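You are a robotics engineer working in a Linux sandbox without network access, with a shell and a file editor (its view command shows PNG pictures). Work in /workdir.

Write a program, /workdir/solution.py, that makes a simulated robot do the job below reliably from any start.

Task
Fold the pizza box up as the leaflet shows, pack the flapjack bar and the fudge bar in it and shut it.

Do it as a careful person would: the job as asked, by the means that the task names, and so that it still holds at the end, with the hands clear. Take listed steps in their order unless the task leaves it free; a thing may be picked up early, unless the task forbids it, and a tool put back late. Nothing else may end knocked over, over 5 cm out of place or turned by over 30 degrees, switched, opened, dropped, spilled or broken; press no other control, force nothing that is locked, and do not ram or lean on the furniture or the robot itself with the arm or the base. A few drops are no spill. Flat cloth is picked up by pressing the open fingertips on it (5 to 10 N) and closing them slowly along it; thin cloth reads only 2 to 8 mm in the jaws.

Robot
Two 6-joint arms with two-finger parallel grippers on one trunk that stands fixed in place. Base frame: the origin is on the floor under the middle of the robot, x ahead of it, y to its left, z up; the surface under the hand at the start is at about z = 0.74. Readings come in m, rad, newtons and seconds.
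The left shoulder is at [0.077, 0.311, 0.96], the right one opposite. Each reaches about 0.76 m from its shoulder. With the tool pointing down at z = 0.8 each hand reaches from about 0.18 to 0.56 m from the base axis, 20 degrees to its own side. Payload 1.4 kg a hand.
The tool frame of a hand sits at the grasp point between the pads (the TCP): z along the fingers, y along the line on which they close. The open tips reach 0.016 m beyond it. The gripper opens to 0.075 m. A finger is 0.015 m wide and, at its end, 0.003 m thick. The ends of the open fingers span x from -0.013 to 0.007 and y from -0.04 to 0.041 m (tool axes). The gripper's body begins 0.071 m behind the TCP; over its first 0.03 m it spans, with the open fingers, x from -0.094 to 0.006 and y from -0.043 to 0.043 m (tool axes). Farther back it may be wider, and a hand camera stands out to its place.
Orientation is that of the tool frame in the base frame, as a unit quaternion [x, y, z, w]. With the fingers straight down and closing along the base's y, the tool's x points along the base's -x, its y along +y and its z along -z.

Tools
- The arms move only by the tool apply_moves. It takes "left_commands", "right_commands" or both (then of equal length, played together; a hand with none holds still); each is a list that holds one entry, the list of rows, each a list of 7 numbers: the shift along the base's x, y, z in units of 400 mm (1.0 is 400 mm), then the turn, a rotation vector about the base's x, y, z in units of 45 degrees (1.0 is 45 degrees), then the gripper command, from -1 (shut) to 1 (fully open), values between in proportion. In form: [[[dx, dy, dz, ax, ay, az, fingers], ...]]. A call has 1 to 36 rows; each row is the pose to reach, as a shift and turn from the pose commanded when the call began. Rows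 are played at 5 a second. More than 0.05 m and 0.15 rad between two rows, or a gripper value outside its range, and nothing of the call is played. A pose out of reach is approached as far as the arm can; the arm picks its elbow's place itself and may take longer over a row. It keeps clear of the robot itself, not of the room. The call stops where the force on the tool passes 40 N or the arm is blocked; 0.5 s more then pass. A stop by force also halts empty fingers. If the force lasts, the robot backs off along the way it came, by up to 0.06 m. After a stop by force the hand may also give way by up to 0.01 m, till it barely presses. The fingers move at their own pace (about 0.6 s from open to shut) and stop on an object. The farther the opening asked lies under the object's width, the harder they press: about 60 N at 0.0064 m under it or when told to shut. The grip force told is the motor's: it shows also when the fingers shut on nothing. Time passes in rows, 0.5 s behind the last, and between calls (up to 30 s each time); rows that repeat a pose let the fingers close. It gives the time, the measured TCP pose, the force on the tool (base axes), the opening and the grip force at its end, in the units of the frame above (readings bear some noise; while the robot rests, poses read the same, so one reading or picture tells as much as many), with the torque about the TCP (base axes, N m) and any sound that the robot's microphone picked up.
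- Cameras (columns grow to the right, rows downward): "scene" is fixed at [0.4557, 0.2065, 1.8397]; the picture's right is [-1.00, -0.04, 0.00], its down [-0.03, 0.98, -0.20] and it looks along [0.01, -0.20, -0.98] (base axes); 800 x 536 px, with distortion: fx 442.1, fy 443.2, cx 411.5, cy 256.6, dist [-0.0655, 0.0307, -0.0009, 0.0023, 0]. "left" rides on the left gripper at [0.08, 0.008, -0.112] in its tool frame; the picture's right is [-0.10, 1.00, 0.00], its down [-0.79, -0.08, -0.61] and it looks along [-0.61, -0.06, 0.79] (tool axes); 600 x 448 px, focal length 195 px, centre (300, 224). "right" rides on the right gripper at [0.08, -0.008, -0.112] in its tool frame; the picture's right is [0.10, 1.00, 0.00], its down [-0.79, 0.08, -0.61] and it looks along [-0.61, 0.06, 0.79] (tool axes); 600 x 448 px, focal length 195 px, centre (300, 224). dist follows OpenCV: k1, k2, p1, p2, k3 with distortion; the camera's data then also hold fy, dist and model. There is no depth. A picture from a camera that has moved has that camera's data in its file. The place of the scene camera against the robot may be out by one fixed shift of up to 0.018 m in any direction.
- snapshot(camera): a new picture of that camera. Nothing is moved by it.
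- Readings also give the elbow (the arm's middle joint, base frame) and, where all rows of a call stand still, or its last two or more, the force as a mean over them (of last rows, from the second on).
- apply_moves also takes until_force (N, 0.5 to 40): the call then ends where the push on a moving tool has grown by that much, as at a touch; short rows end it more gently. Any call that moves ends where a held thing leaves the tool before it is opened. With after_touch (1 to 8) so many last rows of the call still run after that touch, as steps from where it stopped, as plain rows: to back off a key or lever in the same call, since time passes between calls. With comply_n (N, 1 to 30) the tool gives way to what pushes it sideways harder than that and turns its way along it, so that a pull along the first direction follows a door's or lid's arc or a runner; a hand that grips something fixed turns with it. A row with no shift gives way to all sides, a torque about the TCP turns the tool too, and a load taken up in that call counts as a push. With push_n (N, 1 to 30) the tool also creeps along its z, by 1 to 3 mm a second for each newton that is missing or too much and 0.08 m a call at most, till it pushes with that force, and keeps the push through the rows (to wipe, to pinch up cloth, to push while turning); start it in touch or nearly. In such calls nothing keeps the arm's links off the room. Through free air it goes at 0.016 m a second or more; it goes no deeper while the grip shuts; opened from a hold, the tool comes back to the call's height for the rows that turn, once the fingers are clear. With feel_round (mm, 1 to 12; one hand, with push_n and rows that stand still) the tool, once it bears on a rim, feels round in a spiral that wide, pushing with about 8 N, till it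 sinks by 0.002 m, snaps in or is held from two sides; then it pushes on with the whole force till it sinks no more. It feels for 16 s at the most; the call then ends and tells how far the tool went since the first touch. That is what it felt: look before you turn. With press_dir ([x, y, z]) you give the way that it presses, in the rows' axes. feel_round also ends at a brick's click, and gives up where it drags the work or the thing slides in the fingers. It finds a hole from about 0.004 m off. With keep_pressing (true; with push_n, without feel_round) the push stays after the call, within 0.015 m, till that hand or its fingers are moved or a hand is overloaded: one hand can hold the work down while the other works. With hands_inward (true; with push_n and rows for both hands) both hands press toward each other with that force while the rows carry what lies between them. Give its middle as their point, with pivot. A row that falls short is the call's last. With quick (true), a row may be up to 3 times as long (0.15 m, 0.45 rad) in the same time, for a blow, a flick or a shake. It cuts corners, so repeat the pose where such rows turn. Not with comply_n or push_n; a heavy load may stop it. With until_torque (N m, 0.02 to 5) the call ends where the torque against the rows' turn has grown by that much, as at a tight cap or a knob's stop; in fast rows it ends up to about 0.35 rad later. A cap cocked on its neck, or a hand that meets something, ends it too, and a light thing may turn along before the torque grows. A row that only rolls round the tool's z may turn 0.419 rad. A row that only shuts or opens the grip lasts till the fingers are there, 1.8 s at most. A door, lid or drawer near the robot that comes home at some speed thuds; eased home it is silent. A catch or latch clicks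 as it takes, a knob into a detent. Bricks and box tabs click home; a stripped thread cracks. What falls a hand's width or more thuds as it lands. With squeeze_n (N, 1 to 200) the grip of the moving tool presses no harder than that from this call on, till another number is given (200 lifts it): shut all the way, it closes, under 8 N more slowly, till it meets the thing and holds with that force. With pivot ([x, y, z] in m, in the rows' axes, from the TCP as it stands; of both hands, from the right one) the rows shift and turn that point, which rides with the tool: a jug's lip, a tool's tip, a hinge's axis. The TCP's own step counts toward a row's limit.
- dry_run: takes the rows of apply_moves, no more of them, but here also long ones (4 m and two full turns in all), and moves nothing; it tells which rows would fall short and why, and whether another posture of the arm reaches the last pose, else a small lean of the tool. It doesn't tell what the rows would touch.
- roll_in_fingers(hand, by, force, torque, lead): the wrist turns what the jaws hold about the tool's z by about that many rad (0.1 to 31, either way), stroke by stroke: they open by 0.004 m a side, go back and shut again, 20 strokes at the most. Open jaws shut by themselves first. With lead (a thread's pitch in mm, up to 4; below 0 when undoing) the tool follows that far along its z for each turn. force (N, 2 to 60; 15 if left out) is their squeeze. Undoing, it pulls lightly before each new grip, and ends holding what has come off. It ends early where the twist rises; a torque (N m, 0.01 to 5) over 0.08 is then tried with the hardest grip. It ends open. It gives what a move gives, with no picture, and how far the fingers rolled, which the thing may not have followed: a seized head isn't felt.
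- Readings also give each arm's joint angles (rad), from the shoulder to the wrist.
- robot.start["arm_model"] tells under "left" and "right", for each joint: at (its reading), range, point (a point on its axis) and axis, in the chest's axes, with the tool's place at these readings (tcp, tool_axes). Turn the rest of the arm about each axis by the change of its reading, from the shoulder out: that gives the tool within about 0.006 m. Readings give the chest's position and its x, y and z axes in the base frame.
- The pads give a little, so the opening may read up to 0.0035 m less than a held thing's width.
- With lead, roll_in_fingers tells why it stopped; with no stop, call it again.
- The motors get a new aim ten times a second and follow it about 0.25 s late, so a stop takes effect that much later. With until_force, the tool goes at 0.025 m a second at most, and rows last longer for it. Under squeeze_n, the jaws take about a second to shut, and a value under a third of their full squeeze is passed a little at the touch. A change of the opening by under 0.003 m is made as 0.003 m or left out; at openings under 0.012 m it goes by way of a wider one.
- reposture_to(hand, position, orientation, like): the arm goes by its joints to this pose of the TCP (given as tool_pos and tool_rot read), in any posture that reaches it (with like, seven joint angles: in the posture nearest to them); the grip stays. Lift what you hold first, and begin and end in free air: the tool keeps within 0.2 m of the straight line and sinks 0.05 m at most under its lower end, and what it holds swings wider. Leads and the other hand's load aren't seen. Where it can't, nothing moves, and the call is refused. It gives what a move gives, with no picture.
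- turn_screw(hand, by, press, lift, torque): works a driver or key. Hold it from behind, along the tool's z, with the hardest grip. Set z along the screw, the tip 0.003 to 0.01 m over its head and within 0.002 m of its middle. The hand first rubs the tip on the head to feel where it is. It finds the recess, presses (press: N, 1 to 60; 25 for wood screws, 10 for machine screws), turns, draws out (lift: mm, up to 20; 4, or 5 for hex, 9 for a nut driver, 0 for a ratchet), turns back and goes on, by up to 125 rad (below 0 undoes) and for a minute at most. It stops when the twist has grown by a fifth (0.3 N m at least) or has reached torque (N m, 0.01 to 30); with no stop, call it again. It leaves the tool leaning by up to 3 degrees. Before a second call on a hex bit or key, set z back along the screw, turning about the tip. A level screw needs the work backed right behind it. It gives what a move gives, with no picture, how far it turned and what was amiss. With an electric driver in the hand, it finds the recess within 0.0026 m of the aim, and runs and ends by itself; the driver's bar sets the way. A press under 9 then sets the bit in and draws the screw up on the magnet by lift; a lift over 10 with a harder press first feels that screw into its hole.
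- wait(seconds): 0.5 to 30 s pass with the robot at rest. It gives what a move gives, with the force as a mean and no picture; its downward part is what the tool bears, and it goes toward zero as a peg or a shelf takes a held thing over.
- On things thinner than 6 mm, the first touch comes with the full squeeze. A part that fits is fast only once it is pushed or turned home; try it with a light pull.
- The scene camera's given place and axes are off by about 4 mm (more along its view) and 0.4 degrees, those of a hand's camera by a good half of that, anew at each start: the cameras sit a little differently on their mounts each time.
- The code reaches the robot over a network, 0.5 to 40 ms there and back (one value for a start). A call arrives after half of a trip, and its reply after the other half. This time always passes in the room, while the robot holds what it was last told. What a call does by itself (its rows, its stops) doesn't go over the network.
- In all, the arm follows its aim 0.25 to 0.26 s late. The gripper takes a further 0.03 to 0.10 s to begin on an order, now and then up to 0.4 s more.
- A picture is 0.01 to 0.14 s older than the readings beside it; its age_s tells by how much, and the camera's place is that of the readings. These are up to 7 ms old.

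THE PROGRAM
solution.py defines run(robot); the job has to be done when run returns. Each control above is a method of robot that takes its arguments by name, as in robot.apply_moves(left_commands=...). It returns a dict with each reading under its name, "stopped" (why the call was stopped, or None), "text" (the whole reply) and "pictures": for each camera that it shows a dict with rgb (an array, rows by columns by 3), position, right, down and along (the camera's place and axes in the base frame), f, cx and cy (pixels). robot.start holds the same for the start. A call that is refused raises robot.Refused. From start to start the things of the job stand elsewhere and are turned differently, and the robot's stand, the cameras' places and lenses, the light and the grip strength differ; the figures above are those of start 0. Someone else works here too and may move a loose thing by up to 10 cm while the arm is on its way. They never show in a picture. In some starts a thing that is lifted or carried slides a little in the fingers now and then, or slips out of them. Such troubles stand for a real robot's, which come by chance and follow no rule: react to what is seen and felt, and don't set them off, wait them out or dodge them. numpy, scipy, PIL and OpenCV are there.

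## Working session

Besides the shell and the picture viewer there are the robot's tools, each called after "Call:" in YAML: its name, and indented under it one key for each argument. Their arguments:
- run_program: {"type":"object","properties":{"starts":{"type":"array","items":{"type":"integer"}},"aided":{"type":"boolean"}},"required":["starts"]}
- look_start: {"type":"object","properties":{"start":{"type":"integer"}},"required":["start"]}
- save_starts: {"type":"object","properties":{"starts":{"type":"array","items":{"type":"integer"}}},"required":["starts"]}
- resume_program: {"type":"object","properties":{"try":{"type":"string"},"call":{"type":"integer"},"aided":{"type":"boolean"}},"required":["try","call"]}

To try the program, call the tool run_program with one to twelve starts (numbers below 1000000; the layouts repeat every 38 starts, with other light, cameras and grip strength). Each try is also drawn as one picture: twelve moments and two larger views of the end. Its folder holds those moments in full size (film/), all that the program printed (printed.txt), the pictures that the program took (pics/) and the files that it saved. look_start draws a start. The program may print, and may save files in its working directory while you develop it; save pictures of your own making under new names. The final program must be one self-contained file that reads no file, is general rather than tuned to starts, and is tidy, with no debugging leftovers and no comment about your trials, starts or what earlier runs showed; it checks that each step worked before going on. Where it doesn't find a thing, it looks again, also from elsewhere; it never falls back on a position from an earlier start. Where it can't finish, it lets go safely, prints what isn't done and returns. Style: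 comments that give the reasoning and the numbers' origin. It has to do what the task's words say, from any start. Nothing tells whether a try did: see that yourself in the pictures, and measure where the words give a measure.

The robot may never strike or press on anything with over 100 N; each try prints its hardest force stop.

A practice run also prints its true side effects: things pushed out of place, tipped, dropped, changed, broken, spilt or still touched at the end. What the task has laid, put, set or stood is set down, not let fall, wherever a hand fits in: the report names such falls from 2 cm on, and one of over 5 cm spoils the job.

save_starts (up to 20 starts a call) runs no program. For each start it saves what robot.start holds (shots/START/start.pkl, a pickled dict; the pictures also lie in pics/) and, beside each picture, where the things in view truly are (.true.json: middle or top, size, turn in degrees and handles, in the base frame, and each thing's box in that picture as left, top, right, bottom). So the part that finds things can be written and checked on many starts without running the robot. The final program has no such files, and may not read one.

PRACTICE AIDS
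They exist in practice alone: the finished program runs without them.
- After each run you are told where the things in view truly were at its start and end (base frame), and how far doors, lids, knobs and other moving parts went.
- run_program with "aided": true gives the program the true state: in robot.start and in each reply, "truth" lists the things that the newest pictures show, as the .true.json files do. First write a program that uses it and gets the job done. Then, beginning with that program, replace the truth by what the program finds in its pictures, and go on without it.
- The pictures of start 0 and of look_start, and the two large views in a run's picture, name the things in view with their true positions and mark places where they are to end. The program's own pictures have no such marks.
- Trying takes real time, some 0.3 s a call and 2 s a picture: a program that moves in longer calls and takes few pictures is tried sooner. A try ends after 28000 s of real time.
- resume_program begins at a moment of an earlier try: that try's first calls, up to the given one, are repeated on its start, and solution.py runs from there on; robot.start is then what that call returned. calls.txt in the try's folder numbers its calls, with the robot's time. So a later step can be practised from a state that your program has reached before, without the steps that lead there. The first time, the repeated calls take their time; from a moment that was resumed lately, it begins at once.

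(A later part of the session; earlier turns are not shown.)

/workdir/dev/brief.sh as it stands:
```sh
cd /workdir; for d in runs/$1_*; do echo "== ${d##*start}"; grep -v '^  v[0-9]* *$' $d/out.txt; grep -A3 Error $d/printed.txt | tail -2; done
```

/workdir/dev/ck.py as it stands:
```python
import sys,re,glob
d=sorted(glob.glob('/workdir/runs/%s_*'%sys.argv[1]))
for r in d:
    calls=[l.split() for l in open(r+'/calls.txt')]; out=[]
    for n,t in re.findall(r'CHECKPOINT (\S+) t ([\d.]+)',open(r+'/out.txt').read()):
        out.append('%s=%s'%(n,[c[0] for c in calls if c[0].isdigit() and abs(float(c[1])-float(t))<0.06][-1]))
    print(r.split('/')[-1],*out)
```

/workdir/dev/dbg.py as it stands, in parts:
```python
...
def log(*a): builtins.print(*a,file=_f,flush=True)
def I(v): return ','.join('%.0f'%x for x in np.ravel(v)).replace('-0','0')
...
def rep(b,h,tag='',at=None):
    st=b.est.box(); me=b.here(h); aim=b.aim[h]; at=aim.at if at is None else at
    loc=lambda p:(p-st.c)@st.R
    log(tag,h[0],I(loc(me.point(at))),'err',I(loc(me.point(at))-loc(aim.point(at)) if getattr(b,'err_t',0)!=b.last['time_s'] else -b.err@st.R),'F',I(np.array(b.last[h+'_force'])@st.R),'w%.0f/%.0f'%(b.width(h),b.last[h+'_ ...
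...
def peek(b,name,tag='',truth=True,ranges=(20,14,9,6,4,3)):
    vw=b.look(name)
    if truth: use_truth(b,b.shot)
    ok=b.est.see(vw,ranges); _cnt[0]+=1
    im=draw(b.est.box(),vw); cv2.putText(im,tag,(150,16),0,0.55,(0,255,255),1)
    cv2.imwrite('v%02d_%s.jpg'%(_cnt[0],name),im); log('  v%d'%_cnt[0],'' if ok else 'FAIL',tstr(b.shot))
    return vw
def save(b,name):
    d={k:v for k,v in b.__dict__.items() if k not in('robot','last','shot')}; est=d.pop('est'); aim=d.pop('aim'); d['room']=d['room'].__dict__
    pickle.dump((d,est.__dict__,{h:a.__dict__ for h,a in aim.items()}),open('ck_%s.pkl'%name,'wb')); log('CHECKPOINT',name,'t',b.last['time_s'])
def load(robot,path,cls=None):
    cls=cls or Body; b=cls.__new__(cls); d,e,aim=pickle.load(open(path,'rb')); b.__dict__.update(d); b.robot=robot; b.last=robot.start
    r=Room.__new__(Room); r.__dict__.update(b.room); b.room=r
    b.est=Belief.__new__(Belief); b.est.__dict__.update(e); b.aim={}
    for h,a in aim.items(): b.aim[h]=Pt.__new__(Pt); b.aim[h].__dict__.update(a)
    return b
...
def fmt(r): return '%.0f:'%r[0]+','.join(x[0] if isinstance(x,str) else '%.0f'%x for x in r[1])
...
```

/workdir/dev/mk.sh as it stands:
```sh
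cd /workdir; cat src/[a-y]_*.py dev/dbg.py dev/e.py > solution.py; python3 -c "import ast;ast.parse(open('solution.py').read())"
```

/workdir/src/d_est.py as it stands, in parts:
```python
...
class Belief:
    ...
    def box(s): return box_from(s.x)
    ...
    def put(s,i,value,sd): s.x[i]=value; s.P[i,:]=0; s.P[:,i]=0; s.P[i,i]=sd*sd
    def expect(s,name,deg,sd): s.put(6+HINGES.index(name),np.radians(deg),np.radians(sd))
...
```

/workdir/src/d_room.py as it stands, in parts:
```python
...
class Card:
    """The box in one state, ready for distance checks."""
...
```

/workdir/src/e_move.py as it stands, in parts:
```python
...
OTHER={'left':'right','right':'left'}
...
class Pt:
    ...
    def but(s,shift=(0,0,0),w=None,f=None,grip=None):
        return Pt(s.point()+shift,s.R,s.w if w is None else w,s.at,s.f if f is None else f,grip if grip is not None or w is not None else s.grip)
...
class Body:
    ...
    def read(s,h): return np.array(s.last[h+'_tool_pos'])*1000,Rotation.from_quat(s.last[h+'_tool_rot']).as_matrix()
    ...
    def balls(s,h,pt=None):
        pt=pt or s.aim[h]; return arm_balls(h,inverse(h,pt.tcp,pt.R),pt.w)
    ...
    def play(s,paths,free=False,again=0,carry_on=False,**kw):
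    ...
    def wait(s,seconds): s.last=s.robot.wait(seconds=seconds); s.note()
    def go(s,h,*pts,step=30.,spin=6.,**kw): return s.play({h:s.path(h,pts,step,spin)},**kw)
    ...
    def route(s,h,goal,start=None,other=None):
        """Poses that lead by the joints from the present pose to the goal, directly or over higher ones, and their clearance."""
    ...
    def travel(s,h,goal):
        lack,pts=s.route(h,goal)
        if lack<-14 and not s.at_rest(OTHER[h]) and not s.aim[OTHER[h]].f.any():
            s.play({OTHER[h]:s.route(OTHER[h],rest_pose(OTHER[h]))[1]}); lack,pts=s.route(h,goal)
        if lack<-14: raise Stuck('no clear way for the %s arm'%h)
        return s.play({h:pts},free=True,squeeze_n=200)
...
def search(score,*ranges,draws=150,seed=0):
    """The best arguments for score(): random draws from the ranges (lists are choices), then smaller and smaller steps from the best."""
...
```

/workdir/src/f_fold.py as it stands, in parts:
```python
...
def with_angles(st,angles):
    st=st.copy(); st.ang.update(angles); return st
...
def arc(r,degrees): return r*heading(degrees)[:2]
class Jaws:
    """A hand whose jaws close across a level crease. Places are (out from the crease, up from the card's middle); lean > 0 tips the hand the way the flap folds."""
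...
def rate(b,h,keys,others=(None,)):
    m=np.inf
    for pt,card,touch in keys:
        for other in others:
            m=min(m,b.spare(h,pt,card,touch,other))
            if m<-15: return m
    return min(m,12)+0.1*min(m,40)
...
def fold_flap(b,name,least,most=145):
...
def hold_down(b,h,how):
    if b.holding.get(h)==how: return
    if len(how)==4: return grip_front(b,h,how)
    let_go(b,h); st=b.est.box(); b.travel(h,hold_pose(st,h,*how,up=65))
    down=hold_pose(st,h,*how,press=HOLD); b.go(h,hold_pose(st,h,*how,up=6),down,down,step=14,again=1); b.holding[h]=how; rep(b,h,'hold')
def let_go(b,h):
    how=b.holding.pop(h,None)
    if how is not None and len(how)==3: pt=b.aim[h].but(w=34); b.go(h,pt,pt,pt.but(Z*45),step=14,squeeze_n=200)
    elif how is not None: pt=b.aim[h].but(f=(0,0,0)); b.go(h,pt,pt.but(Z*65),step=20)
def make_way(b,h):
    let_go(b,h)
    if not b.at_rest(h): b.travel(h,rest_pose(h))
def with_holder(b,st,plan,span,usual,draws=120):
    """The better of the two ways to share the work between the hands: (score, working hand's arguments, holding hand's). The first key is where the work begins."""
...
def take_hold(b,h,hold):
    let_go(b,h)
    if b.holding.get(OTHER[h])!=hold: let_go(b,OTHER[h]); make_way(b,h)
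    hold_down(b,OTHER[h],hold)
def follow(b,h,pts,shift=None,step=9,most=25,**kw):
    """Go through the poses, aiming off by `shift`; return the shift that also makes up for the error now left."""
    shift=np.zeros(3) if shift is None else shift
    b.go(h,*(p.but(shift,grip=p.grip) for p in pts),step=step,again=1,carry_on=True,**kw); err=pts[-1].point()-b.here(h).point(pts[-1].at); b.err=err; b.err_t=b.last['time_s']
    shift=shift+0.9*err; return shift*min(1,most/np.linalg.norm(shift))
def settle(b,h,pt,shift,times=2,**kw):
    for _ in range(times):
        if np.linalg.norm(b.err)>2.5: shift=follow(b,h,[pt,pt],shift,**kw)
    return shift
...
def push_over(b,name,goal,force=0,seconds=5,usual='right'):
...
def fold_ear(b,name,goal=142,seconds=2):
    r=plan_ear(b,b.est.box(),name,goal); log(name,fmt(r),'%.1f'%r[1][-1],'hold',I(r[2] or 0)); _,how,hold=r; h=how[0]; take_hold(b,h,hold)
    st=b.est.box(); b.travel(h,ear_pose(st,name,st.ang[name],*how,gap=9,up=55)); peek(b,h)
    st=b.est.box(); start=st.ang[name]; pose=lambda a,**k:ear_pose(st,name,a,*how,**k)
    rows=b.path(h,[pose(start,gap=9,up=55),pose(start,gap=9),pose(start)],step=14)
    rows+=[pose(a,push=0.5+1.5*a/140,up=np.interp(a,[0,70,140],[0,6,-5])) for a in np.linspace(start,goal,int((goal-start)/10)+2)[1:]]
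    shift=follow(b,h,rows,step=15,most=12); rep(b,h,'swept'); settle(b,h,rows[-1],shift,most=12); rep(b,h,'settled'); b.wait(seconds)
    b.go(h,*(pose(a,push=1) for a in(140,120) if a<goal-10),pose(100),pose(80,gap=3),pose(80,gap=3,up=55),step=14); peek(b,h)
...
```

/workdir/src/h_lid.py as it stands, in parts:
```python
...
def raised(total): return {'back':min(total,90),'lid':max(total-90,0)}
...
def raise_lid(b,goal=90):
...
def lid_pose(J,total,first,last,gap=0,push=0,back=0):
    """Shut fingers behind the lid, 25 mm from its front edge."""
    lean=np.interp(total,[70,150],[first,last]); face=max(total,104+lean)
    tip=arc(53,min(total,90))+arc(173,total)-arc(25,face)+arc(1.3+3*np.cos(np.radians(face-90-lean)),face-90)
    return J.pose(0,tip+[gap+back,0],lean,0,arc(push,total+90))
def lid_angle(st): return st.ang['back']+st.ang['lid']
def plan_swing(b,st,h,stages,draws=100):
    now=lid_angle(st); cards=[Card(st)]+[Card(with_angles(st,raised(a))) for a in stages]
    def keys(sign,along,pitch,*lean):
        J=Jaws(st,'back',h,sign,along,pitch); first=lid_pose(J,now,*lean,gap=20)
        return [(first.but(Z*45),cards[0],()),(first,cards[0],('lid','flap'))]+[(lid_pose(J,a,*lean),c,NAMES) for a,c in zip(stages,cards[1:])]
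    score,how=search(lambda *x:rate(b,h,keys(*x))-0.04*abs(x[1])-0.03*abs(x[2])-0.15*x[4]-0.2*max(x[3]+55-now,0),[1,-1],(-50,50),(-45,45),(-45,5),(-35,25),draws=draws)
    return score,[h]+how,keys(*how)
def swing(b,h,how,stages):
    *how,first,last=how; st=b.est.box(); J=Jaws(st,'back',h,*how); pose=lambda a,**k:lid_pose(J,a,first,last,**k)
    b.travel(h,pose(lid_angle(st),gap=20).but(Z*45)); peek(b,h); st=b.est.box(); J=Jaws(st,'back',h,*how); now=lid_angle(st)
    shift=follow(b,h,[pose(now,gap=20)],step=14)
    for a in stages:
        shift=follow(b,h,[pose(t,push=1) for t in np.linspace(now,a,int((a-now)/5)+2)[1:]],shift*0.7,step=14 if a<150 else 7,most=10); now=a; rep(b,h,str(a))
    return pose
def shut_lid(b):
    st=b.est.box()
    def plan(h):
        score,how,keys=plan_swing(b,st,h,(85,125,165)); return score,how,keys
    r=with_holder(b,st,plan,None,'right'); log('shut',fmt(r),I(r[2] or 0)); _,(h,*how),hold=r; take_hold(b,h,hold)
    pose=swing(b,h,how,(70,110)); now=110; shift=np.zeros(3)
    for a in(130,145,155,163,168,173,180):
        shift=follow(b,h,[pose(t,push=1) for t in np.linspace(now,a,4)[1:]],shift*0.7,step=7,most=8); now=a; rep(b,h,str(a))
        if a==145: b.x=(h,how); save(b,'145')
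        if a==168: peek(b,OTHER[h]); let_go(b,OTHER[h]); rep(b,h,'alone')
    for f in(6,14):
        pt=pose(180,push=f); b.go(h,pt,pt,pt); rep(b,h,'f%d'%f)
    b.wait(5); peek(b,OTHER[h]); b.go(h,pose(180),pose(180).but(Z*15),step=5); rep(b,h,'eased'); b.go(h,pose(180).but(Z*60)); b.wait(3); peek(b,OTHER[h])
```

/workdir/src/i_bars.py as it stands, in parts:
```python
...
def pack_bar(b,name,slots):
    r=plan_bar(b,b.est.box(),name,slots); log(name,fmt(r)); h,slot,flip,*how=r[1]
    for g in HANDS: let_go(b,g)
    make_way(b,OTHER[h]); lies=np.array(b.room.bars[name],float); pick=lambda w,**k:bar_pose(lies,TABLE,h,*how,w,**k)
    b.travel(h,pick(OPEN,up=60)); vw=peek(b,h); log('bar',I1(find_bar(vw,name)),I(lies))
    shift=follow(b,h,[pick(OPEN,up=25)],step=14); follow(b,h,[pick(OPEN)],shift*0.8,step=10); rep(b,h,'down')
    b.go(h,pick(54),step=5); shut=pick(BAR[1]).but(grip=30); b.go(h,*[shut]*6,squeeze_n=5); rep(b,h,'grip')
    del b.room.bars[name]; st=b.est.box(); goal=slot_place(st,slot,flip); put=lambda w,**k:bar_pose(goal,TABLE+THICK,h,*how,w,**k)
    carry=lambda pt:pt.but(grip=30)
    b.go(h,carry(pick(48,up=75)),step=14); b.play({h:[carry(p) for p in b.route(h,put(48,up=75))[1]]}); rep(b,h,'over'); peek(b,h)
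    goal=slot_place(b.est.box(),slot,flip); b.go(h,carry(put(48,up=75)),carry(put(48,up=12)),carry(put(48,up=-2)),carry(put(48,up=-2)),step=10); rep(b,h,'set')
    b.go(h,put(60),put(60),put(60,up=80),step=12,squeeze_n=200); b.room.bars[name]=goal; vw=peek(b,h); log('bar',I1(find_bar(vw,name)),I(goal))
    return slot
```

View /workdir/view/a.jpg

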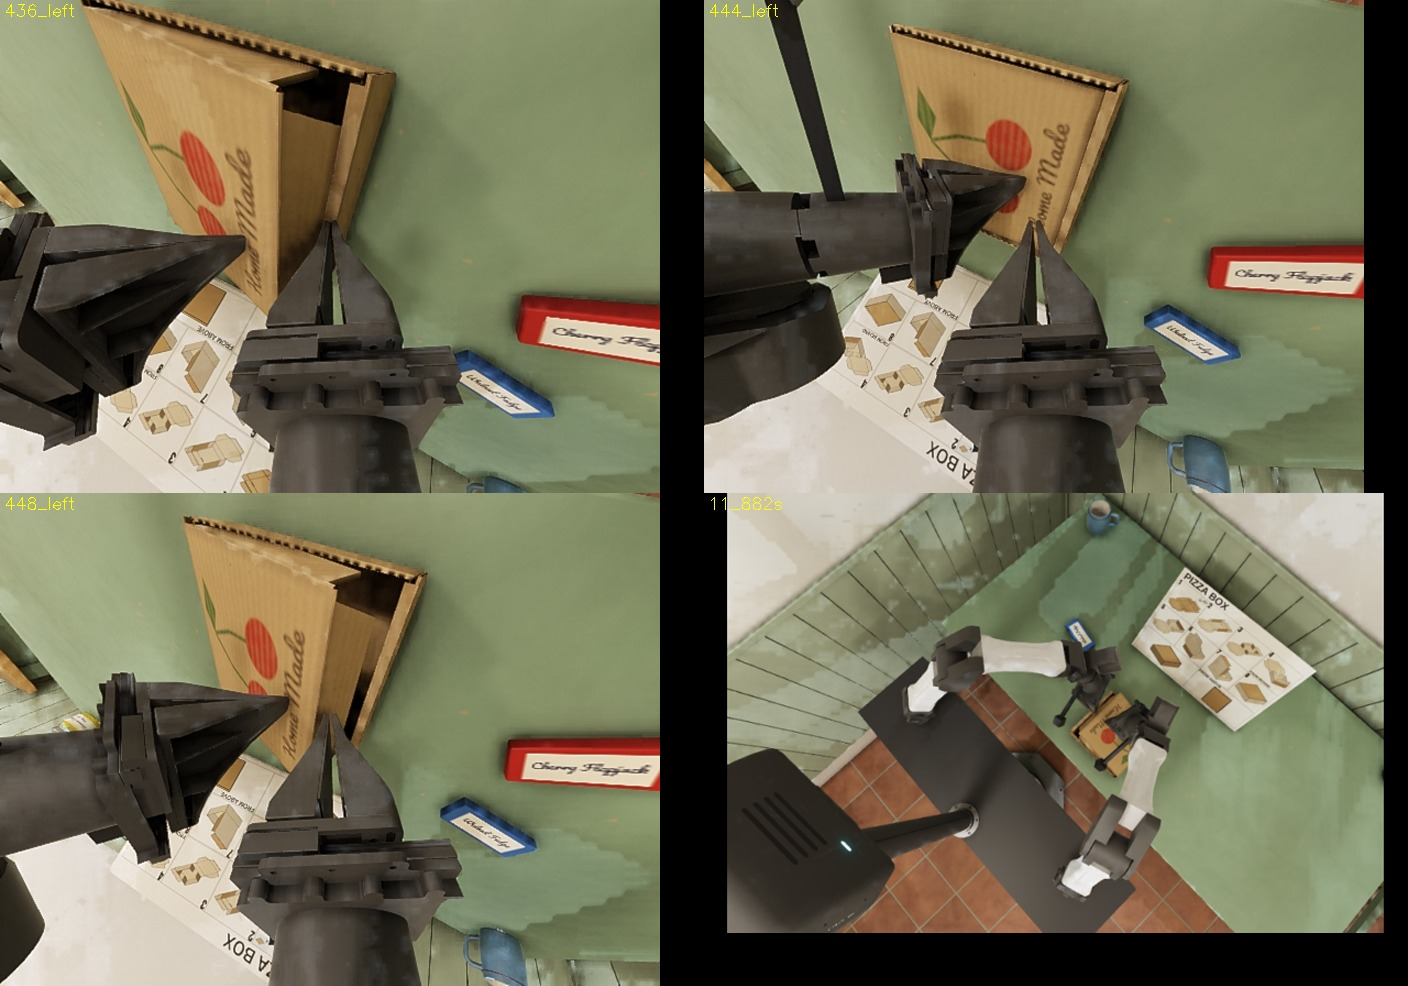

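```bash
cd /workdir; python3 - <<'E'
s=open('src/h_lid.py').read()
a=s.index('def shut_lid')
s=s[:a]+'''TUCK_ARM=28.
def tuck_pose(J,rise,flap,lean,gap=0,push=0):
    """Shut fingertips on the flap's outer face while the lid stands `rise` degrees above level."""
    tip=[-183.2,53]+arc(173,rise)+arc(TUCK_ARM,rise-flap)+arc(3.5+gap,rise-flap+90)
    return J.pose(0,tip,lean,0,arc(-push,rise-flap+90))
def backstop_pose(J,lean,gap=0,up=0): return J.pose(0,(4.5+gap,28+up),lean,0)
def plan_tuck(b,st,h,others,draws=150):
    now=st.ang['flap']; stages=((28,now),(25,114),(9,110)); cards=[Card(with_angles(st,{**raised(180-e),'flap':a})) for e,a in stages]
    def score(sign,along,pitch,lean):
        J=Jaws(st,'front',h,sign,along,pitch)
        keys=[(tuck_pose(J,*stages[0],lean,gap=30),cards[0],())]+[(tuck_pose(J,*a,lean),c,('flap','lid','top','inner','front')) for a,c in zip(stages,cards)]
        return rate(b,h,keys,others)-0.1*abs(along)-0.05*abs(pitch)-0.1*abs(lean+30)
    return search(score,[1,-1],(-25,25),(-45,45),(-48,-22),draws=draws)
def shut_lid(b):
    st=b.est.box()
    def plan(h):
        score,how,keys=plan_swing(b,st,h,(85,115,138)); return score,how,keys
    r=with_holder(b,st,plan,None,'right'); log('shut',fmt(r),I(r[2] or 0)); _,(h,*how),hold=r; g=OTHER[h]; take_hold(b,h,hold)
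    pose=swing(b,h,how,(70,110,138)); b.holding.pop(g); pt=b.aim[g].but(f=(0,0,0)); b.go(g,pt,pt.but(st.R@[40,0,40]),step=20)
    rows=[pose(t,push=1) for t in(143,148,152)]; follow(b,h,rows); rep(b,h,'152')
    for n,a in raised(152).items(): b.est.expect(n,a,2)
    st=b.est.box(); K=Jaws(st,'back',h,*how[:3]); r=plan_tuck(b,st,g,[b.balls(h),b.balls(h,backstop_pose(K,how[4]))]); log('tuck',fmt(r)); *jaws,lean=r[1]
    b.travel(g,tuck_pose(Jaws(st,'front',g,*jaws),28,st.ang['flap'],lean,gap=35)); peek(b,g); b.x=(h,how,r[1]); save(b,'152'); tuck(b)
def tuck(b):
    h,how,(*jaws,lean)=b.x; g=OTHER[h]; st=b.est.box(); J=Jaws(st,'front',g,*jaws); K=Jaws(st,'back',h,*how[:3]); rise=180-lid_angle(st); now=st.ang['flap']
    pt=tuck_pose(J,rise,now,lean,gap=8); shift=settle(b,g,pt,follow(b,g,[pt],step=12)); shift=follow(b,g,[tuck_pose(J,rise-2,now+6,lean,push=0.5)],shift,step=5); rep(b,g,'on')
    stop=backstop_pose(K,how[4]); back=follow(b,h,[b.aim[h].but(Z*15,f=(0,0,0)),backstop_pose(K,how[4],18,60),backstop_pose(K,how[4],18),backstop_pose(K,how[4],6)],step=16)
    settle(b,h,stop,follow(b,h,[stop],back,step=4)); rep(b,h,'stop'); last=np.array([rise-2,now+6])
    for goal in((rise-3,88),(24,114),(17,114),(9,110)):
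        shift=follow(b,g,[tuck_pose(J,e,a,lean,push=0.07*(a-now)) for e,a in np.linspace(last,goal,4)[1:]],shift*0.8,step=5,most=14); last=goal; rep(b,g,I(goal))
    b.go(g,tuck_pose(J,11,105,lean,gap=14),J.pose(0,(0,115),lean,0),step=10); peek(b,g)
    b.go(g,J.pose(0,(-30,100),lean,0),J.pose(0,(-30,60),lean,0,(0,-2)),*[J.pose(0,(-30,54),lean,0,(0,-10))]*3,step=6,again=1); rep(b,g,'home'); b.wait(4); rep(b,g,'held')
    b.go(g,J.pose(0,(-30,60),lean,0),J.pose(0,(-10,130),lean,0),step=10); b.go(h,backstop_pose(K,how[4],25),backstop_pose(K,how[4],25,90),step=15); peek(b,g); b.wait(20); peek(b,g)
'''
open('src/h_lid.py','w').write(s)
s=open('src/i_bars.py').read()
s=s.replace("b.go(h,carry(pick(48,up=75)),step=14); b.play({h:[carry(p) for p in b.route(h,put(48,up=75))[1]]})","b.go(h,carry(pick(48,up=100)),step=14); b.play({h:[carry(p) for p in b.route(h,put(48,up=100))[1]]})")
open('src/i_bars.py','w').write(s)
E
cat > dev/e.py <<'E'
def run(robot):
    b=load(robot,'/workdir/runs/048_start26/ck_front.pkl')
    for n in('bear-','bear+'): fold_ear(b,n,158,4)
    for n in('wing-','wing+'): fold_flap(b,n,40,110); push_over(b,n,165)
    fold_flap(b,'flap',42,100); save(b,'flap')
    raise_lid(b,80); save(b,'raised')
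    slot=pack_bar(b,'flapjack',(0,90,180,270)); pack_bar(b,'fudge',[slot+180]); save(b,'packed')
    shut_lid(b)
E
sh dev/mk.sh
```

```text
(no output)
```

Call:
resume_program:
  try: "048_start26"
  call: 202
  aided: true

```text
start 26: the program ran to its end; ended at 927 s after 208 calls; force stops 0; side effects: none; picture: runs/056_start26/film.png
truly, at the start (base frame, m): pizza box middle [0.404, -0.175, 0.741], turned 175.0 degrees; flapjack bar middle [0.431, 0.183, 0.748], turned 121.0 degrees; pizza box inside top [0.404, -0.176, 0.743], turned 175.0 degrees; fudge bar middle [0.575, 0.191, 0.748], turned 79.0 degrees; pizza box right side middle [0.292, -0.164, 0.741], turned to -0.0 degrees (shut 90.0, open 0.0); pizza box right front ear middle [0.303, -0.047, 0.741], turned to -0.0 degrees (shut 90.0, open 0.0); pizza box right back ear middle [0.281, -0.281, 0.741], turned to 0.0 degrees (shut 90.0, open 0.0); pizza box front wall middle [0.416, -0.057, 0.741], turned to -0.0 degrees (shut 90.0, open 0.0); pizza box wall top middle [0.419, -0.027, 0.741], turned to -0.0 degrees (shut 90.0, open 0.0); pizza box back wall middle [0.393, -0.292, 0.741], turned to -0.0 degrees (shut 90.0, open 0.0); pizza box inner wall middle [0.421, 0.002, 0.741], turned to -0.0 degrees (shut 90.0, open 0.0); pizza box left side middle [0.517, -0.185, 0.741], turned to 0.0 degrees (shut 90.0, open 0.0); pizza box left front ear middle [0.528, -0.068, 0.741], turned to -0.0 degrees (shut 90.0, open 0.0); pizza box right lid wing middle [0.28, -0.399, 0.741], turned to 0.0 degrees (shut 90.0, open 0.0); pizza box left back ear middle [0.506, -0.302, 0.741], turned to 0.0 degrees (shut 90.0, open 0.0); pizza box lid middle [0.382, -0.405, 0.741],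 turned to 0.0 degrees (shut 90.0, open 0.0)
truly, at the end (base frame, m): pizza box middle [0.371, -0.118, 0.741], turned -161.0 degrees; flapjack bar middle [0.403, -0.106, 0.751], turned 109.0 degrees; pizza box inside top [0.371, -0.12, 0.743], turned -161.0 degrees; fudge bar middle [0.339, -0.127, 0.751], turned -72.0 degrees; pizza box wall top middle [0.342, -0.034, 0.795], turned to 80.2 degrees (shut 90.0, open 0.0); pizza box inner wall middle [0.343, -0.038, 0.77], turned to 98.9 degrees (shut 90.0, open 0.0); pizza box front wall middle [0.341, -0.031, 0.768], turned to 89.6 degrees (shut 90.0, open 0.0); pizza box left side middle [0.453, -0.09, 0.768], turned to 88.8 degrees (shut 90.0, open 0.0); pizza box right side middle [0.289, -0.146, 0.768], turned to 91.4 degrees (shut 90.0, open 0.0); pizza box left back ear middle [0.454, -0.183, 0.769], turned to 90.1 degrees (shut 90.0, open 0.0); pizza box right back ear middle [0.345, -0.218, 0.767], turned to 94.5 degrees (shut 90.0, open 0.0); pizza box back wall middle [0.409, -0.23, 0.741], turned to -0.0 degrees (shut 90.0, open 0.0); pizza box lid middle [0.442, -0.329, 0.779], turned to 25.8 degrees (shut 90.0, open 0.0); pizza box left lid wing middle [0.532, -0.295, 0.795], turned to 48.4 degrees (shut 90.0, open 0.0); pizza box right lid wing middle [0.349, -0.358, 0.793], turned to 41.8 degrees (shut 90.0, open 0.0); pizza box lid flap middle [0.468, -0.403, 0.839], turned to 62.5 degrees (shut 90.0, open 0.0)
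truly, parts that move: pizza box right side turns from 90 (shut) to 0 (open) degrees: -0 at the start, -0 to 92 on the way, 91.4 at the end; pizza box right front ear turns from 90 (shut) to 0 (open) degrees: -0 at the start, -0 to 90.6 on the way, 89.6 at the end; pizza box right back ear turns from 90 (shut) to 0 (open) degrees: 0 at the start, 0 to 163.1 on the way, 94.5 at the end; pizza box front wall turns from 90 (shut) to 0 (open) degrees: -0 at the start, -0 to 90.5 on the way, 89.6 at the end; pizza box wall top turns from 90 (shut) to 0 (open) degrees: -0 at the start, -0 to 81.6 on the way, 80.2 at the end; pizza box back wall turns from 90 (shut) to 0 (open) degrees: -0 at the start, -0.2 to 0.1 on the way, -0 at the end; pizza box inner wall turns from 90 (shut) to 0 (open) degrees: -0 at the start, -0 to 117.8 on the way, 98.9 at the end; pizza box left side turns from 90 (shut) to 0 (open) degrees: 0 at the start, 0 to 88.8 on the way, 88.8 at the end
```

```bash
cd /workdir; sh dev/brief.sh 056 | cut -c1-190; python3 dev/ck.py 056
```

```text
== 26
bear- 13:r,3,6,-44,21,1 0.7 hold 0,20,-5,100
  v1  front=90 top=80 inner=99 side+=89 side-=89 fear+=90 fear-=90 bear+=79 bear-=79 B399,-136,90
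rim l 92,4,53 err 5,4,-2 F 3,2,18 w3/0 | 
swept r -48,-71,23 err 3,-7,5 F -2,5,1 w0/41 | bear-=166
settled r -51,-65,19 err 0,-1,1 F 1,-2,0 w0/41 | bear-=158
  v3  bear-=91
bear+ 12:r,6,13,-100,29,1 0.5 hold 0,20,-5,100
swept r -48,67,25 err 3,1,0 F -1,0,0 w0/41 | bear+=163
settled r -50,66,26 err 1,0,0 F 0,3,0 w0/40 | 
  v5  bear+=95
wing- 13:r,1,-248,0
catch r -250,-65,1 err -2,-5,1 F -3,-6,17 w58/10 | 
d13 50,36,54 r -251,-64,-4 err -3,5,-1 F 0,5,20 w37/0 | 
catch r -251,-61,1 err -3,-2,1 F -2,-5,18 w65/8 | 
d21 50,32,60 r -252,-57,-4 err -4,5,-1 F 1,5,22 w41/0 | wing-=12 B404,-139,91
d24 70,36,57 r -254,-62,-1 err -6,-4,2 F 1,3,22 w50/1 | wing-=51
  v9  wing-=24
d26 110,43,38 r -255,-72,3 err -7,-16,7 F 1,1,16 w39/10 | wing-=67 B399,-139,88
  v10  wing-=40
push wing- 3:r,-1,-245,3,-7 hold -105,-12,38,-14,-48
hold l -106,-10,-4 err -1,2,-7 F 7,6,21 w0/41 | B401,-146,88
pushed r -248,-92,36 err -3,-28,7 F -1,-9,4 w0/38 | wing-=77
settled r -247,-74,21 err -2,-24,9 F 1,-6,7 w0/39 | wing-=104
held r -247,-74,21 err -3,-37,14 F 0,-6,7 w0/38 | 
  v12  wing-=60 B405,-150,86
wing+ -6:r,-1,-285,-40
catch r -283,62,-2 err 2,3,-2 F 3,8,30 w65/15 | 
d20 50,31,60 r -283,62,0 err 2,1,3 F -1,-1,19 w50/0 | wing+=15
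d24 70,33,57 r -281,66,-1 err 4,8,2 F -3,-2,15 w44/0 | wing+=22
d26 110,46,38 r -279,73,0 err 6,16,4 F -2,-1,13 w32/0 | wing+=27
d28 110,35,35 r -281,78,4 err 4,24,8 F -4,2,16 w40/13 | wing+=49
  v17  wing+=30
d29 110,32,35 r -280,78,4 err 5,25,7 F -3,1,15 w38/10 | wing+=65 B408,-145,87
  v18  wing+=38
d32 110,32,37 r -281,70,1 err 4,20,4 F -3,0,17 w32/0 | wing+=83
  v19  wing+=44
push wing+ 0:r,-1,-244,-0,-6 hold -143,65,38,16,-85
   !!  ["left OOR: row 10 (row 10: the arm would meet the robot's body; short by 0.006 m and 0.017 rad)"]
hold l -145,68,-4 err -3,3,-6 F 4,3,14 w0/41 | B409,-150,88
   !!  ['the left forearm leant on something, up to 16 N']
   !!  ['the left forearm leant on something, up to 16 N']
pushed r -252,83,22 err -7,20,-7 F -1,10,6 w0/41 | side+=92 wing+=49 B388,-138,100
settled r -252,68,7 err -8,18,-5 F -4,6,1 w0/41 | wing+=24 B374,-128,109
held r -252,67,7 err -12,30,-8 F -5,5,2 w0/41 | 
  v21  wing+=42
flap 13:r,-1,20,-0
catch r -297,23,1 err -3,3,1 F -3,-4,19 w66/9 | 
d22 50,30,61 r -295,22,0 err 0,2,3 F -1,1,21 w58/6 | flap=48
  v23  flap=20 B370,-117,109
d26 100,46,44 r -287,22,-8 err 5,1,-4 F 2,1,22 w24/0 | flap=124
  v24  flap=62
CHECKPOINT flap t 718.0
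raise 6:r,w,1,107,-0,15 wing- 1,5,-1,-100
rim l 93,4,53 err 3,2,-1 F 1,1,17 w2/0 | 
grasp r -250,-79,25 err 1,-3,2 F -2,-3,-2 w0/8 | wing-=48
20 r -243,-72,75 err -6,10,-7 F -2,-7,-2 w0/8 | 
40 r -203,-82,128 err -2,0,1 F 0,4,-2 w0/8 | 
60 r -152,-83,157 err -1,-1,0 F -1,-1,-2 w0/8 | 
80 r -94,-82,171 err 1,0,3 F -2,7,-1 w0/8 | 
held r -93,-82,171 err -2,0,4 F -2,4,-1 w0/8 | 
back r -193,-83,135 err -3,0,3 F 1,1,3 w0/8 | 
CHECKPOINT raised t 764.2
flapjack 6:l,270,1,-1,1,-16,-5
bar 0.7,432.0,180.0,122.0 431,183,121
down l 266,-154,14 err 0,1,0 F 0,0,1 w75/0 | 
grip l 267,-153,12 err 1,1,-1 F -1,-1,-1 w48/5 | 
over l 4,-35,114 err 3,-1,-2 F -7,-2,-1 w48/5 | 
set l 3,-33,15 err 2,1,0 F 1,0,2 w48/5 | 
bar 0.6,404.0,-108.0,110.0 403,-107,469
fudge -1:l,450,1,1,-2,-14,-3
  v32 FAIL 
bar 0.6,584.0,192.0,78.0 575,191,79
down l 226,-292,9 err 2,0,-3 F 4,7,2 w75/0 | 
grip l 226,-294,15 err 2,-2,3 F 0,2,1 w48/4 | 
over l 4,33,107 err 2,-1,-7 F -10,-3,0 w48/5 | 
set l 3,33,18 err 1,-1,5 F -1,-2,4 w48/4 | 
bar 0.6,340.0,-132.0,110.0 338,-129,649
CHECKPOINT packed t 823.6
shut -8:r,-1,-0,-7,-9,-35 0,12,-3,82
rim l 96,0,52 err 7,0,-2 F 2,1,17 w3/0 | 
70 r -181,0,175 err -6,0,-14 F -2,-4,2 w0/37 | lid=71
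110 r -38,1,193 err 6,1,-2 F 0,-2,-1 w0/36 | lid=26
138 r 17,2,152 err 0,2,-2 F -1,-3,2 w0/36 | 
152 r 38,3,121 err -1,3,-4 F 0,0,2 w0/36 | 
tuck 13:1,0,-1,-29
CHECKPOINT 152 t 857.3
   !!  ['left OOR: row 13 (row 13: the arm would meet the other arm; short by 0.006 m and 0.0 rad)']
   !!  ['left OOR: row 3 (row 3: the arm would meet the other arm; short by 0.004 m and 0.0 rad)']
   !!  ['left OOR: row 1 (row 1: the arm would meet the other arm; short by 0.009 m and 0.0 rad)']
on l 2,0,142 err 247,0,-22 F 7,-2,3 w0/41 | 
   !!  ['right OOR: row 1 (row 1: the arm would meet the other arm; short by 0.03 m and 0.035 rad)']
stop r 6,2,99 err 102,2,70 F -4,0,3 w0/36 | 
151,88 l -6,0,136 err 227,-1,-29 F 6,1,0 w0/41 | 
24,114 l 95,-46,187 err 25,-46,91 F -3,-2,1 w0/41 | 
17,114 l 105,-41,159 err 31,-41,82 F 0,0,1 w0/40 | 
9,110 l 109,-43,136 err 31,-43,82 F 0,2,1 w0/41 | 
home l 138,-43,96 err 76,-44,41 F -1,0,2 w0/41 | 
held l 138,-43,96 err 77,-44,40 F 0,0,2 w0/41 | 
056_start26 flap=323 raised=344 packed=372 152=387
```

```bash
cd /workdir; cat > dev/e.py <<'E'
def run(robot):
    b=load(robot,'/workdir/runs/053_start26/ck_ears.pkl'); let_go(b,'left'); make_way(b,'left'); make_way(b,'right')
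    hold_down(b,'left',(0,20,-5,100)); h='right'; st=b.est.box(); J=Jaws(st,'flap',h,-1,0,0)
    b.travel(h,J.pose(0,(-30,90),0,0)); peek(b,h); J=Jaws(b.est.box(),'flap',h,-1,0,0)
    s=follow(b,h,[J.pose(0,(-25,30),0,0)],step=14); s=follow(b,h,[J.pose(0,arc(30,a)+arc(4,a+90),0,0,arc(4,a-90)) for a in(90,70,50,30,15)],s,step=8); rep(b,h,'down'); b.wait(4)
    b.go(h,*[J.pose(0,arc(30,a)+arc(4,a+90),0,0) for a in(30,60,90)],J.pose(0,(-15,90),0,0),step=10); peek(b,h)
    raise_lid(b,80); save(b,'raised')
    slot=pack_bar(b,'flapjack',(0,90,180,270)); pack_bar(b,'fudge',[slot+180]); save(b,'packed')
    shut_lid(b)
E
sh dev/mk.sh
```

```text
(no output)
```

Call:
resume_program:
  try: "053_start26"
  call: 339
  aided: true

```text
start 26: the program ran to its end; ended at 990 s after 94 calls; force stops 0; side effects: fudge bar was let fall 4 cm into its place; picture: runs/057_start26/film.png
truly, at the start (base frame, m): pizza box middle [0.404, -0.175, 0.741], turned 175.0 degrees; flapjack bar middle [0.431, 0.183, 0.748], turned 121.0 degrees; pizza box inside top [0.404, -0.176, 0.743], turned 175.0 degrees; fudge bar middle [0.575, 0.191, 0.748], turned 79.0 degrees; pizza box right side middle [0.292, -0.164, 0.741], turned to -0.0 degrees (shut 90.0, open 0.0); pizza box right front ear middle [0.303, -0.047, 0.741], turned to -0.0 degrees (shut 90.0, open 0.0); pizza box right back ear middle [0.281, -0.281, 0.741], turned to 0.0 degrees (shut 90.0, open 0.0); pizza box front wall middle [0.416, -0.057, 0.741], turned to -0.0 degrees (shut 90.0, open 0.0); pizza box wall top middle [0.419, -0.027, 0.741], turned to -0.0 degrees (shut 90.0, open 0.0); pizza box back wall middle [0.393, -0.292, 0.741], turned to -0.0 degrees (shut 90.0, open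 0.0); pizza box inner wall middle [0.421, 0.002, 0.741], turned to -0.0 degrees (shut 90.0, open 0.0); pizza box left side middle [0.517, -0.185, 0.741], turned to 0.0 degrees (shut 90.0, open 0.0); pizza box left front ear middle [0.528, -0.068, 0.741], turned to -0.0 degrees (shut 90.0, open 0.0); pizza box right lid wing middle [0.28, -0.399, 0.741], turned to 0.0 degrees (shut 90.0, open 0.0); pizza box left back ear middle [0.506, -0.302, 0.741], turned to 0.0 degrees (shut 90.0, open 0.0); pizza box lid middle [0.382, -0.405, 0.741], turned to 0.0 degrees (shut 90.0, open 0.0)
truly, at the end (base frame, m): pizza box middle [0.41, -0.108, 0.741], turned -179.0 degrees; flapjack bar middle [0.443, -0.11, 0.751], turned 90.0 degrees; pizza box inside top [0.41, -0.109, 0.743], turned -179.0 degrees; fudge bar middle [0.561, 0.194, 0.748], turned 79.0 degrees; pizza box wall top middle [0.409, -0.019, 0.795], turned to 80.4 degrees (shut 90.0, open 0.0); pizza box inner wall middle [0.409, -0.023, 0.77], turned to 98.7 degrees (shut 90.0, open 0.0); pizza box front wall middle [0.409, -0.016, 0.768], turned to 89.5 degrees (shut 90.0, open 0.0); pizza box right front ear middle [0.351, -0.02, 0.769], turned to 89.6 degrees (shut 90.0, open 0.0); pizza box left side middle [0.497, -0.106, 0.768], turned to 88.8 degrees (shut 90.0, open 0.0); pizza box right side middle [0.323, -0.109, 0.768], turned to 88.9 degrees (shut 90.0, open 0.0); pizza box left back ear middle [0.469, -0.191, 0.769], turned to 96.6 degrees (shut 90.0, open 0.0); pizza box right back ear middle [0.354, -0.194, 0.769], turned to 95.1 degrees (shut 90.0, open 0.0); pizza box back wall middle [0.412, -0.225, 0.749], turned to 17.2 degrees (shut 90.0, open 0.0); pizza box left lid wing middle [0.496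, -0.331, 0.799], turned to 89.8 degrees (shut 90.0, open 0.0); pizza box right lid wing middle [0.333, -0.334, 0.799], turned to 91.7 degrees (shut 90.0, open 0.0); pizza box lid middle [0.414, -0.334, 0.778], turned to -3.1 degrees (shut 90.0, open 0.0)
truly, parts that move: pizza box right side turns from 90 (shut) to 0 (open) degrees: -0 at the start, -0 to 88.9 on the way, 88.9 at the end; pizza box right front ear turns from 90 (shut) to 0 (open) degrees: -0 at the start, -0 to 90.1 on the way, 89.6 at the end; pizza box right back ear turns from 90 (shut) to 0 (open) degrees: 0 at the start, 0 to 95.2 on the way, 95.1 at the end; pizza box front wall turns from 90 (shut) to 0 (open) degrees: -0 at the start, -0 to 90.5 on the way, 89.5 at the end; pizza box wall top turns from 90 (shut) to 0 (open) degrees: -0 at the start, -0 to 80.4 on the way, 80.4 at the end; pizza box back wall turns from 90 (shut) to 0 (open) degrees: -0 at the start, -0 to 73.6 on the way, 17.2 at the end; pizza box inner wall turns from 90 (shut) to 0 (open) degrees: -0 at the start, -0 to 103.3 on the way, 98.7 at the end; pizza box left side turns from 90 (shut) to 0 (open) degrees: 0 at the start, 0 to 88.9 on the way, 88.8 at the end
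```

```bash
cd /workdir; sh dev/brief.sh 057 | cut -c1-190; python3 dev/ck.py 057
```

```text
== 26
  v1  front=90 top=76 inner=103 flap=102 side+=89 side-=89 fear+=90 fear-=90 bear+=95 bear-=97 wing+=92 B409,-121,90
rim l 93,3,53 err 3,1,-2 F 4,3,18 w3/0 | 
  v2  wing-=90
down r -349,5,9 err -4,5,-4 F 2,4,2 w0/41 | flap=8
  v3  flap=35
raise 10:r,w,1,108,-15,1 wing- 0,20,-5,100
grasp r -251,-80,25 err 1,1,0 F 0,4,0 w3/12 | 
20 r -244,-76,71 err -7,6,-11 F 1,4,-4 w3/10 | top=79 inner=100 back=10 TILT3
40 r -216,-80,127 err -14,2,0 F -4,0,-3 w3/11 | top=80 inner=99 back=21 lid=6 wing-=89 TILT7
60 r -161,-81,161 err -9,1,4 F -3,7,-3 w3/11 | back=48 TILT5
80 r -100,-81,172 err -6,1,4 F -5,6,-2 w3/11 | back=73 TILT4
held r -100,-82,172 err -15,2,4 F -4,5,-2 w3/11 | lid=5 TILT4
  v5 FAIL TILT4
back r -185,-80,134 err 3,0,1 F 1,-1,0 w3/11 | back=44 lid=6 B410,-126,90
  v6 FAIL lid=-2
CHECKPOINT raised t 845.1
flapjack 5:l,270,1,-1,-2,-27,-5
  v7 FAIL back=25
bar 0.7,432.0,184.0,120.0 431,183,121
down l 309,-20,14 err 1,-1,0 F 1,3,3 w75/0 | 
grip l 311,-17,12 err 3,2,-2 F 1,3,-1 w48/7 | 
over l 3,-29,114 err 4,5,-2 F 8,7,-2 w48/6 | 
set l -2,-32,16 err 0,2,2 F 0,-1,1 w48/6 | 
bar 0.6,444.0,-136.0,90.0 444,-127,450
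fudge 1:l,450,-1,-1,-0,-15,-3
  v10 FAIL 
bar 0.6,576.0,188.0,80.0 575,191,79
down l 319,-163,14 err 1,-1,2 F -1,-1,1 w75/0 | 
grip l 321,-161,14 err 2,1,2 F 1,6,1 w47/6 | 
   !! row 8 (left hand): the held thing left the tool; the commanded p []
over l -4,33,114 err -4,-1,-1 F 0,0,-1 w32/0 | 
set l -7,32,21 err -7,-2,8 F 1,0,1 w32/0 | 
bar 0.0,-100.0,-800.0,178.0 376,-126,450
CHECKPOINT packed t 896.0
shut -2:r,-1,-2,-3,-32,-35 0,7,-10,62
rim l 93,1,52 err 3,1,-2 F -1,-2,14 w3/1 | 
70 r -161,-1,185 err 4,1,-4 F 1,1,-1 w0/37 | back=16 lid=-4
110 r -44,-1,192 err 0,0,-2 F -2,-1,-1 w0/37 | 
138 r 17,-1,158 err 0,0,4 F -1,0,2 w0/36 | 
152 r 38,-3,125 err -1,-2,0 F 0,0,1 w0/36 | 
tuck 13:1,0,-2,-30
CHECKPOINT 152 t 930.2
   !!  ['left OOR: row 14 (row 14: the arm would meet the other arm; short by 0.011 m and 0.0 rad)']
   !!  ['left OOR: row 1 (row 1: the arm would meet the other arm; short by 0.003 m and 0.0 rad)']
   !!  ["left OOR: row 2 (row 2: the arm can't take that pose from this posture; short by 0.005 m and 0.0 rad)"]
on l -4,6,130 err 273,5,10 F 7,1,7 w0/41 | 
   !!  ['right OOR: row 1 (row 1: the arm would meet the other arm; short by 0.005 m and 0.0 rad)']
stop r 4,4,100 err 100,6,70 F -3,-2,-2 w0/36 | 
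   !!  ["left OOR: row 5 (row 5: the arm can't take that pose from this posture; short by 0.004 m and 0.017 rad)"]
164,88 l 1,16,116 err 255,16,-14 F 2,0,4 w0/40 | 
   !!  ["left OOR: row 6 (row 6: the arm can't take that pose from this posture; short by 0.004 m and 0.0 rad)"]
   !!  ["left OOR: row 9 (row 9: the arm can't take that pose from this posture; short by 0.003 m and 0.0 rad)"]
24,114 l 46,12,77 err -24,11,-19 F -5,-6,0 w0/41 | 
17,114 l 64,5,72 err -10,5,-4 F 0,-1,1 w0/41 | 
9,110 l 69,3,49 err -8,3,-4 F -2,-3,1 w0/41 | 
  v16  B410,-108,91
home l 54,-2,17 err 11,-2,-38 F 2,4,8 w0/41 | 
held l 53,-2,17 err 10,-2,-38 F 3,3,10 w0/41 | 
057_start26 raised=367 packed=394 152=410
```

```bash
cd /workdir; python3 - <<'E'
s=open('src/h_lid.py').read()
s=s.replace("""    lean=np.interp(total,[70,150],[first,last]); face=max(total,104+lean)
    tip=arc(53,min(total,90))+arc(173,total)-arc(25,face)+arc(1.3+3*np.cos(np.radians(face-90-lean)),face-90)
""","""    lean=np.interp(total,[45,110],[first,last]); face=max(total,104+lean)
    tip=arc(53,min(total,90))+arc(173,total)-arc(np.interp(total,[10,40,70,100],[32,40,40,48]),face)+arc(1.3+3*np.cos(np.radians(face-90-lean)),face-90)
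""")
s=s.replace("-0.2*max(x[3]+55-now,0),[1,-1],(-50,50),(-45,45),(-45,5),(-35,25),draws=draws)","-0.4*max(x[3]+62-now,0),[1,-1],(-50,50),(-45,45),(-55,-15),(-40,0),draws=2*draws)")
s=s.replace("pose=swing(b,h,how,(70,110,138))","pose=swing(b,h,how,(40,70,110,138))")
open('src/h_lid.py','w').write(s)
E
cat > dev/e.py <<'E'
def run(robot):
    b=load(robot,'/workdir/runs/057_start26/ck_packed.pkl'); b.room.bars['fudge']=(561,194,79)
    make_way(b,'left'); peek(b,'scene'); b.est.expect('back',17,1); b.est.expect('lid',-3,1)
    shut_lid(b)
E
sh dev/mk.sh
```

```text
(no output)
```

Call:
resume_program:
  try: "057_start26"
  call: 394
  aided: true

```text
start 26: the program ran to its end; ended at 993 s after 40 calls; force stops 0; side effects: none; picture: runs/058_start26/film.png
truly, at the start (base frame, m): pizza box middle [0.404, -0.175, 0.741], turned 175.0 degrees; flapjack bar middle [0.431, 0.183, 0.748], turned 121.0 degrees; pizza box inside top [0.404, -0.176, 0.743], turned 175.0 degrees; fudge bar middle [0.575, 0.191, 0.748], turned 79.0 degrees; pizza box right side middle [0.292, -0.164, 0.741], turned to -0.0 degrees (shut 90.0, open 0.0); pizza box right front ear middle [0.303, -0.047, 0.741], turned to -0.0 degrees (shut 90.0, open 0.0); pizza box right back ear middle [0.281, -0.281, 0.741], turned to 0.0 degrees (shut 90.0, open 0.0); pizza box front wall middle [0.416, -0.057, 0.741], turned to -0.0 degrees (shut 90.0, open 0.0); pizza box wall top middle [0.419, -0.027, 0.741], turned to -0.0 degrees (shut 90.0, open 0.0); pizza box back wall middle [0.393, -0.292, 0.741], turned to -0.0 degrees (shut 90.0, open 0.0); pizza box inner wall middle [0.421, 0.002, 0.741], turned to -0.0 degrees (shut 90.0, open 0.0); pizza box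 left side middle [0.517, -0.185, 0.741], turned to 0.0 degrees (shut 90.0, open 0.0); pizza box left front ear middle [0.528, -0.068, 0.741], turned to -0.0 degrees (shut 90.0, open 0.0); pizza box right lid wing middle [0.28, -0.399, 0.741], turned to 0.0 degrees (shut 90.0, open 0.0); pizza box left back ear middle [0.506, -0.302, 0.741], turned to 0.0 degrees (shut 90.0, open 0.0); pizza box lid middle [0.382, -0.405, 0.741], turned to 0.0 degrees (shut 90.0, open 0.0)
truly, at the end (base frame, m): pizza box middle [0.41, -0.126, 0.741], turned 180.0 degrees; flapjack bar middle [0.443, -0.129, 0.751], turned 89.0 degrees; pizza box inside top [0.41, -0.128, 0.743], turned 180.0 degrees; fudge bar middle [0.379, -0.135, 0.751], turned 89.0 degrees; pizza box wall top middle [0.411, -0.038, 0.795], turned to 80.2 degrees (shut 90.0, open 0.0); pizza box back wall middle [0.409, -0.244, 0.748], turned to 13.3 degrees (shut 90.0, open 0.0); pizza box left back ear middle [0.467, -0.212, 0.769], turned to 96.7 degrees (shut 90.0, open 0.0); pizza box right back ear middle [0.352, -0.212, 0.769], turned to 95.2 degrees (shut 90.0, open 0.0); pizza box inner wall middle [0.411, -0.042, 0.77], turned to 98.9 degrees (shut 90.0, open 0.0); pizza box front wall middle [0.411, -0.035, 0.768], turned to 89.6 degrees (shut 90.0, open 0.0); pizza box lid middle [0.409, -0.355, 0.768], turned to -3.6 degrees (shut 90.0, open 0.0); pizza box left lid wing middle [0.491, -0.355, 0.789], turned to 89.8 degrees (shut 90.0, open 0.0); pizza box right front ear middle [0.353, -0.038, 0.769], turned to 89.6 degrees (shut 90.0, open 0.0); pizza box right lid wing middle [0.327, -0.354, 0.789], turned to 91.7 degrees (shut 90.0, open 0.0); pizza box left side middle [0.497, -0.127, 0.768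], turned to 88.8 degrees (shut 90.0, open 0.0); pizza box right side middle [0.323, -0.126, 0.768], turned to 88.9 degrees (shut 90.0, open 0.0)
truly, parts that move: pizza box right side turns from 90 (shut) to 0 (open) degrees: -0 at the start, -0 to 88.9 on the way, 88.9 at the end; pizza box right front ear turns from 90 (shut) to 0 (open) degrees: -0 at the start, -0 to 90.1 on the way, 89.6 at the end; pizza box right back ear turns from 90 (shut) to 0 (open) degrees: 0 at the start, 0 to 95.2 on the way, 95.2 at the end; pizza box front wall turns from 90 (shut) to 0 (open) degrees: -0 at the start, -0 to 90.5 on the way, 89.6 at the end; pizza box wall top turns from 90 (shut) to 0 (open) degrees: -0 at the start, -0 to 80.2 on the way, 80.2 at the end; pizza box back wall turns from 90 (shut) to 0 (open) degrees: -0 at the start, -0 to 73.6 on the way, 13.3 at the end; pizza box inner wall turns from 90 (shut) to 0 (open) degrees: -0 at the start, -0 to 103.3 on the way, 98.9 at the end; pizza box left side turns from 90 (shut) to 0 (open) degrees: 0 at the start, 0 to 88.9 on the way, 88.8 at the end
```

```bash
cd /workdir; sh dev/brief.sh 058 | cut -c1-190; python3 dev/ck.py 058
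```

```text
== 26
  v1  front=90 top=80 inner=99 back=25 lid=-2 flap=36 side+=89 side-=89 bear+=95 bear-=97 wing+=92 wing-=90 B410,-126,90
shut -2:r,-1,-2,-7,-43,-40 0,6,-6,54
  v2  fear+=90 fear-=90
rim l 97,3,53 err 5,-1,-2 F -3,-6,10 w3/1 | 
40 r -245,-3,110 err 4,0,1 F -4,-6,0 w0/36 | back=13 lid=-4
70 r -157,-4,176 err 2,-1,1 F -3,-4,0 w0/37 | 
110 r -52,-1,172 err 0,2,-1 F -1,-4,1 w0/36 | 
138 r -1,-2,138 err -2,1,-1 F -1,1,1 w0/36 | 
152 r 18,-3,111 err 0,0,-3 F -1,-1,1 w0/36 | 
tuck 13:1,1,-4,-30
CHECKPOINT 152 t 933.1
   !!  ["left OOR: row 11 (row 11: the arm can't take that pose from this posture; short by 0.008 m and 0.0 rad)"]
on l -16,-3,172 err 265,-4,62 F 4,3,1 w0/41 | 
stop r -96,-2,28 err 0,0,-2 F -1,-2,-1 w0/36 | 
   !!  ["left OOR: row 1 (row 1: the arm can't take that pose from this posture; short by 0.004 m and 0.0 rad)"]
167,88 l -20,-4,171 err 238,-5,50 F 2,2,1 w0/41 | 
   !!  ["left OOR: row 4 (row 4: the arm can't take that pose from this posture; short by 0.004 m and 0.0 rad)"]
   !!  ["left OOR: row 8 (row 8: the arm can't take that pose from this posture; short by 0.003 m and 0.0 rad)"]
24,114 l 30,-5,123 err -40,-6,26 F -4,-5,-1 w0/41 | 
17,114 l 51,-5,104 err -23,-6,28 F -2,-1,1 w0/41 | 
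9,110 l 53,-8,89 err -24,-9,36 F -1,0,2 w0/41 | 
home l 73,-6,39 err 11,-7,-16 F 0,-1,3 w0/41 | 
held l 73,-6,39 err 11,-7,-16 F 0,-1,3 w0/41 | 
058_start26 152=413
```

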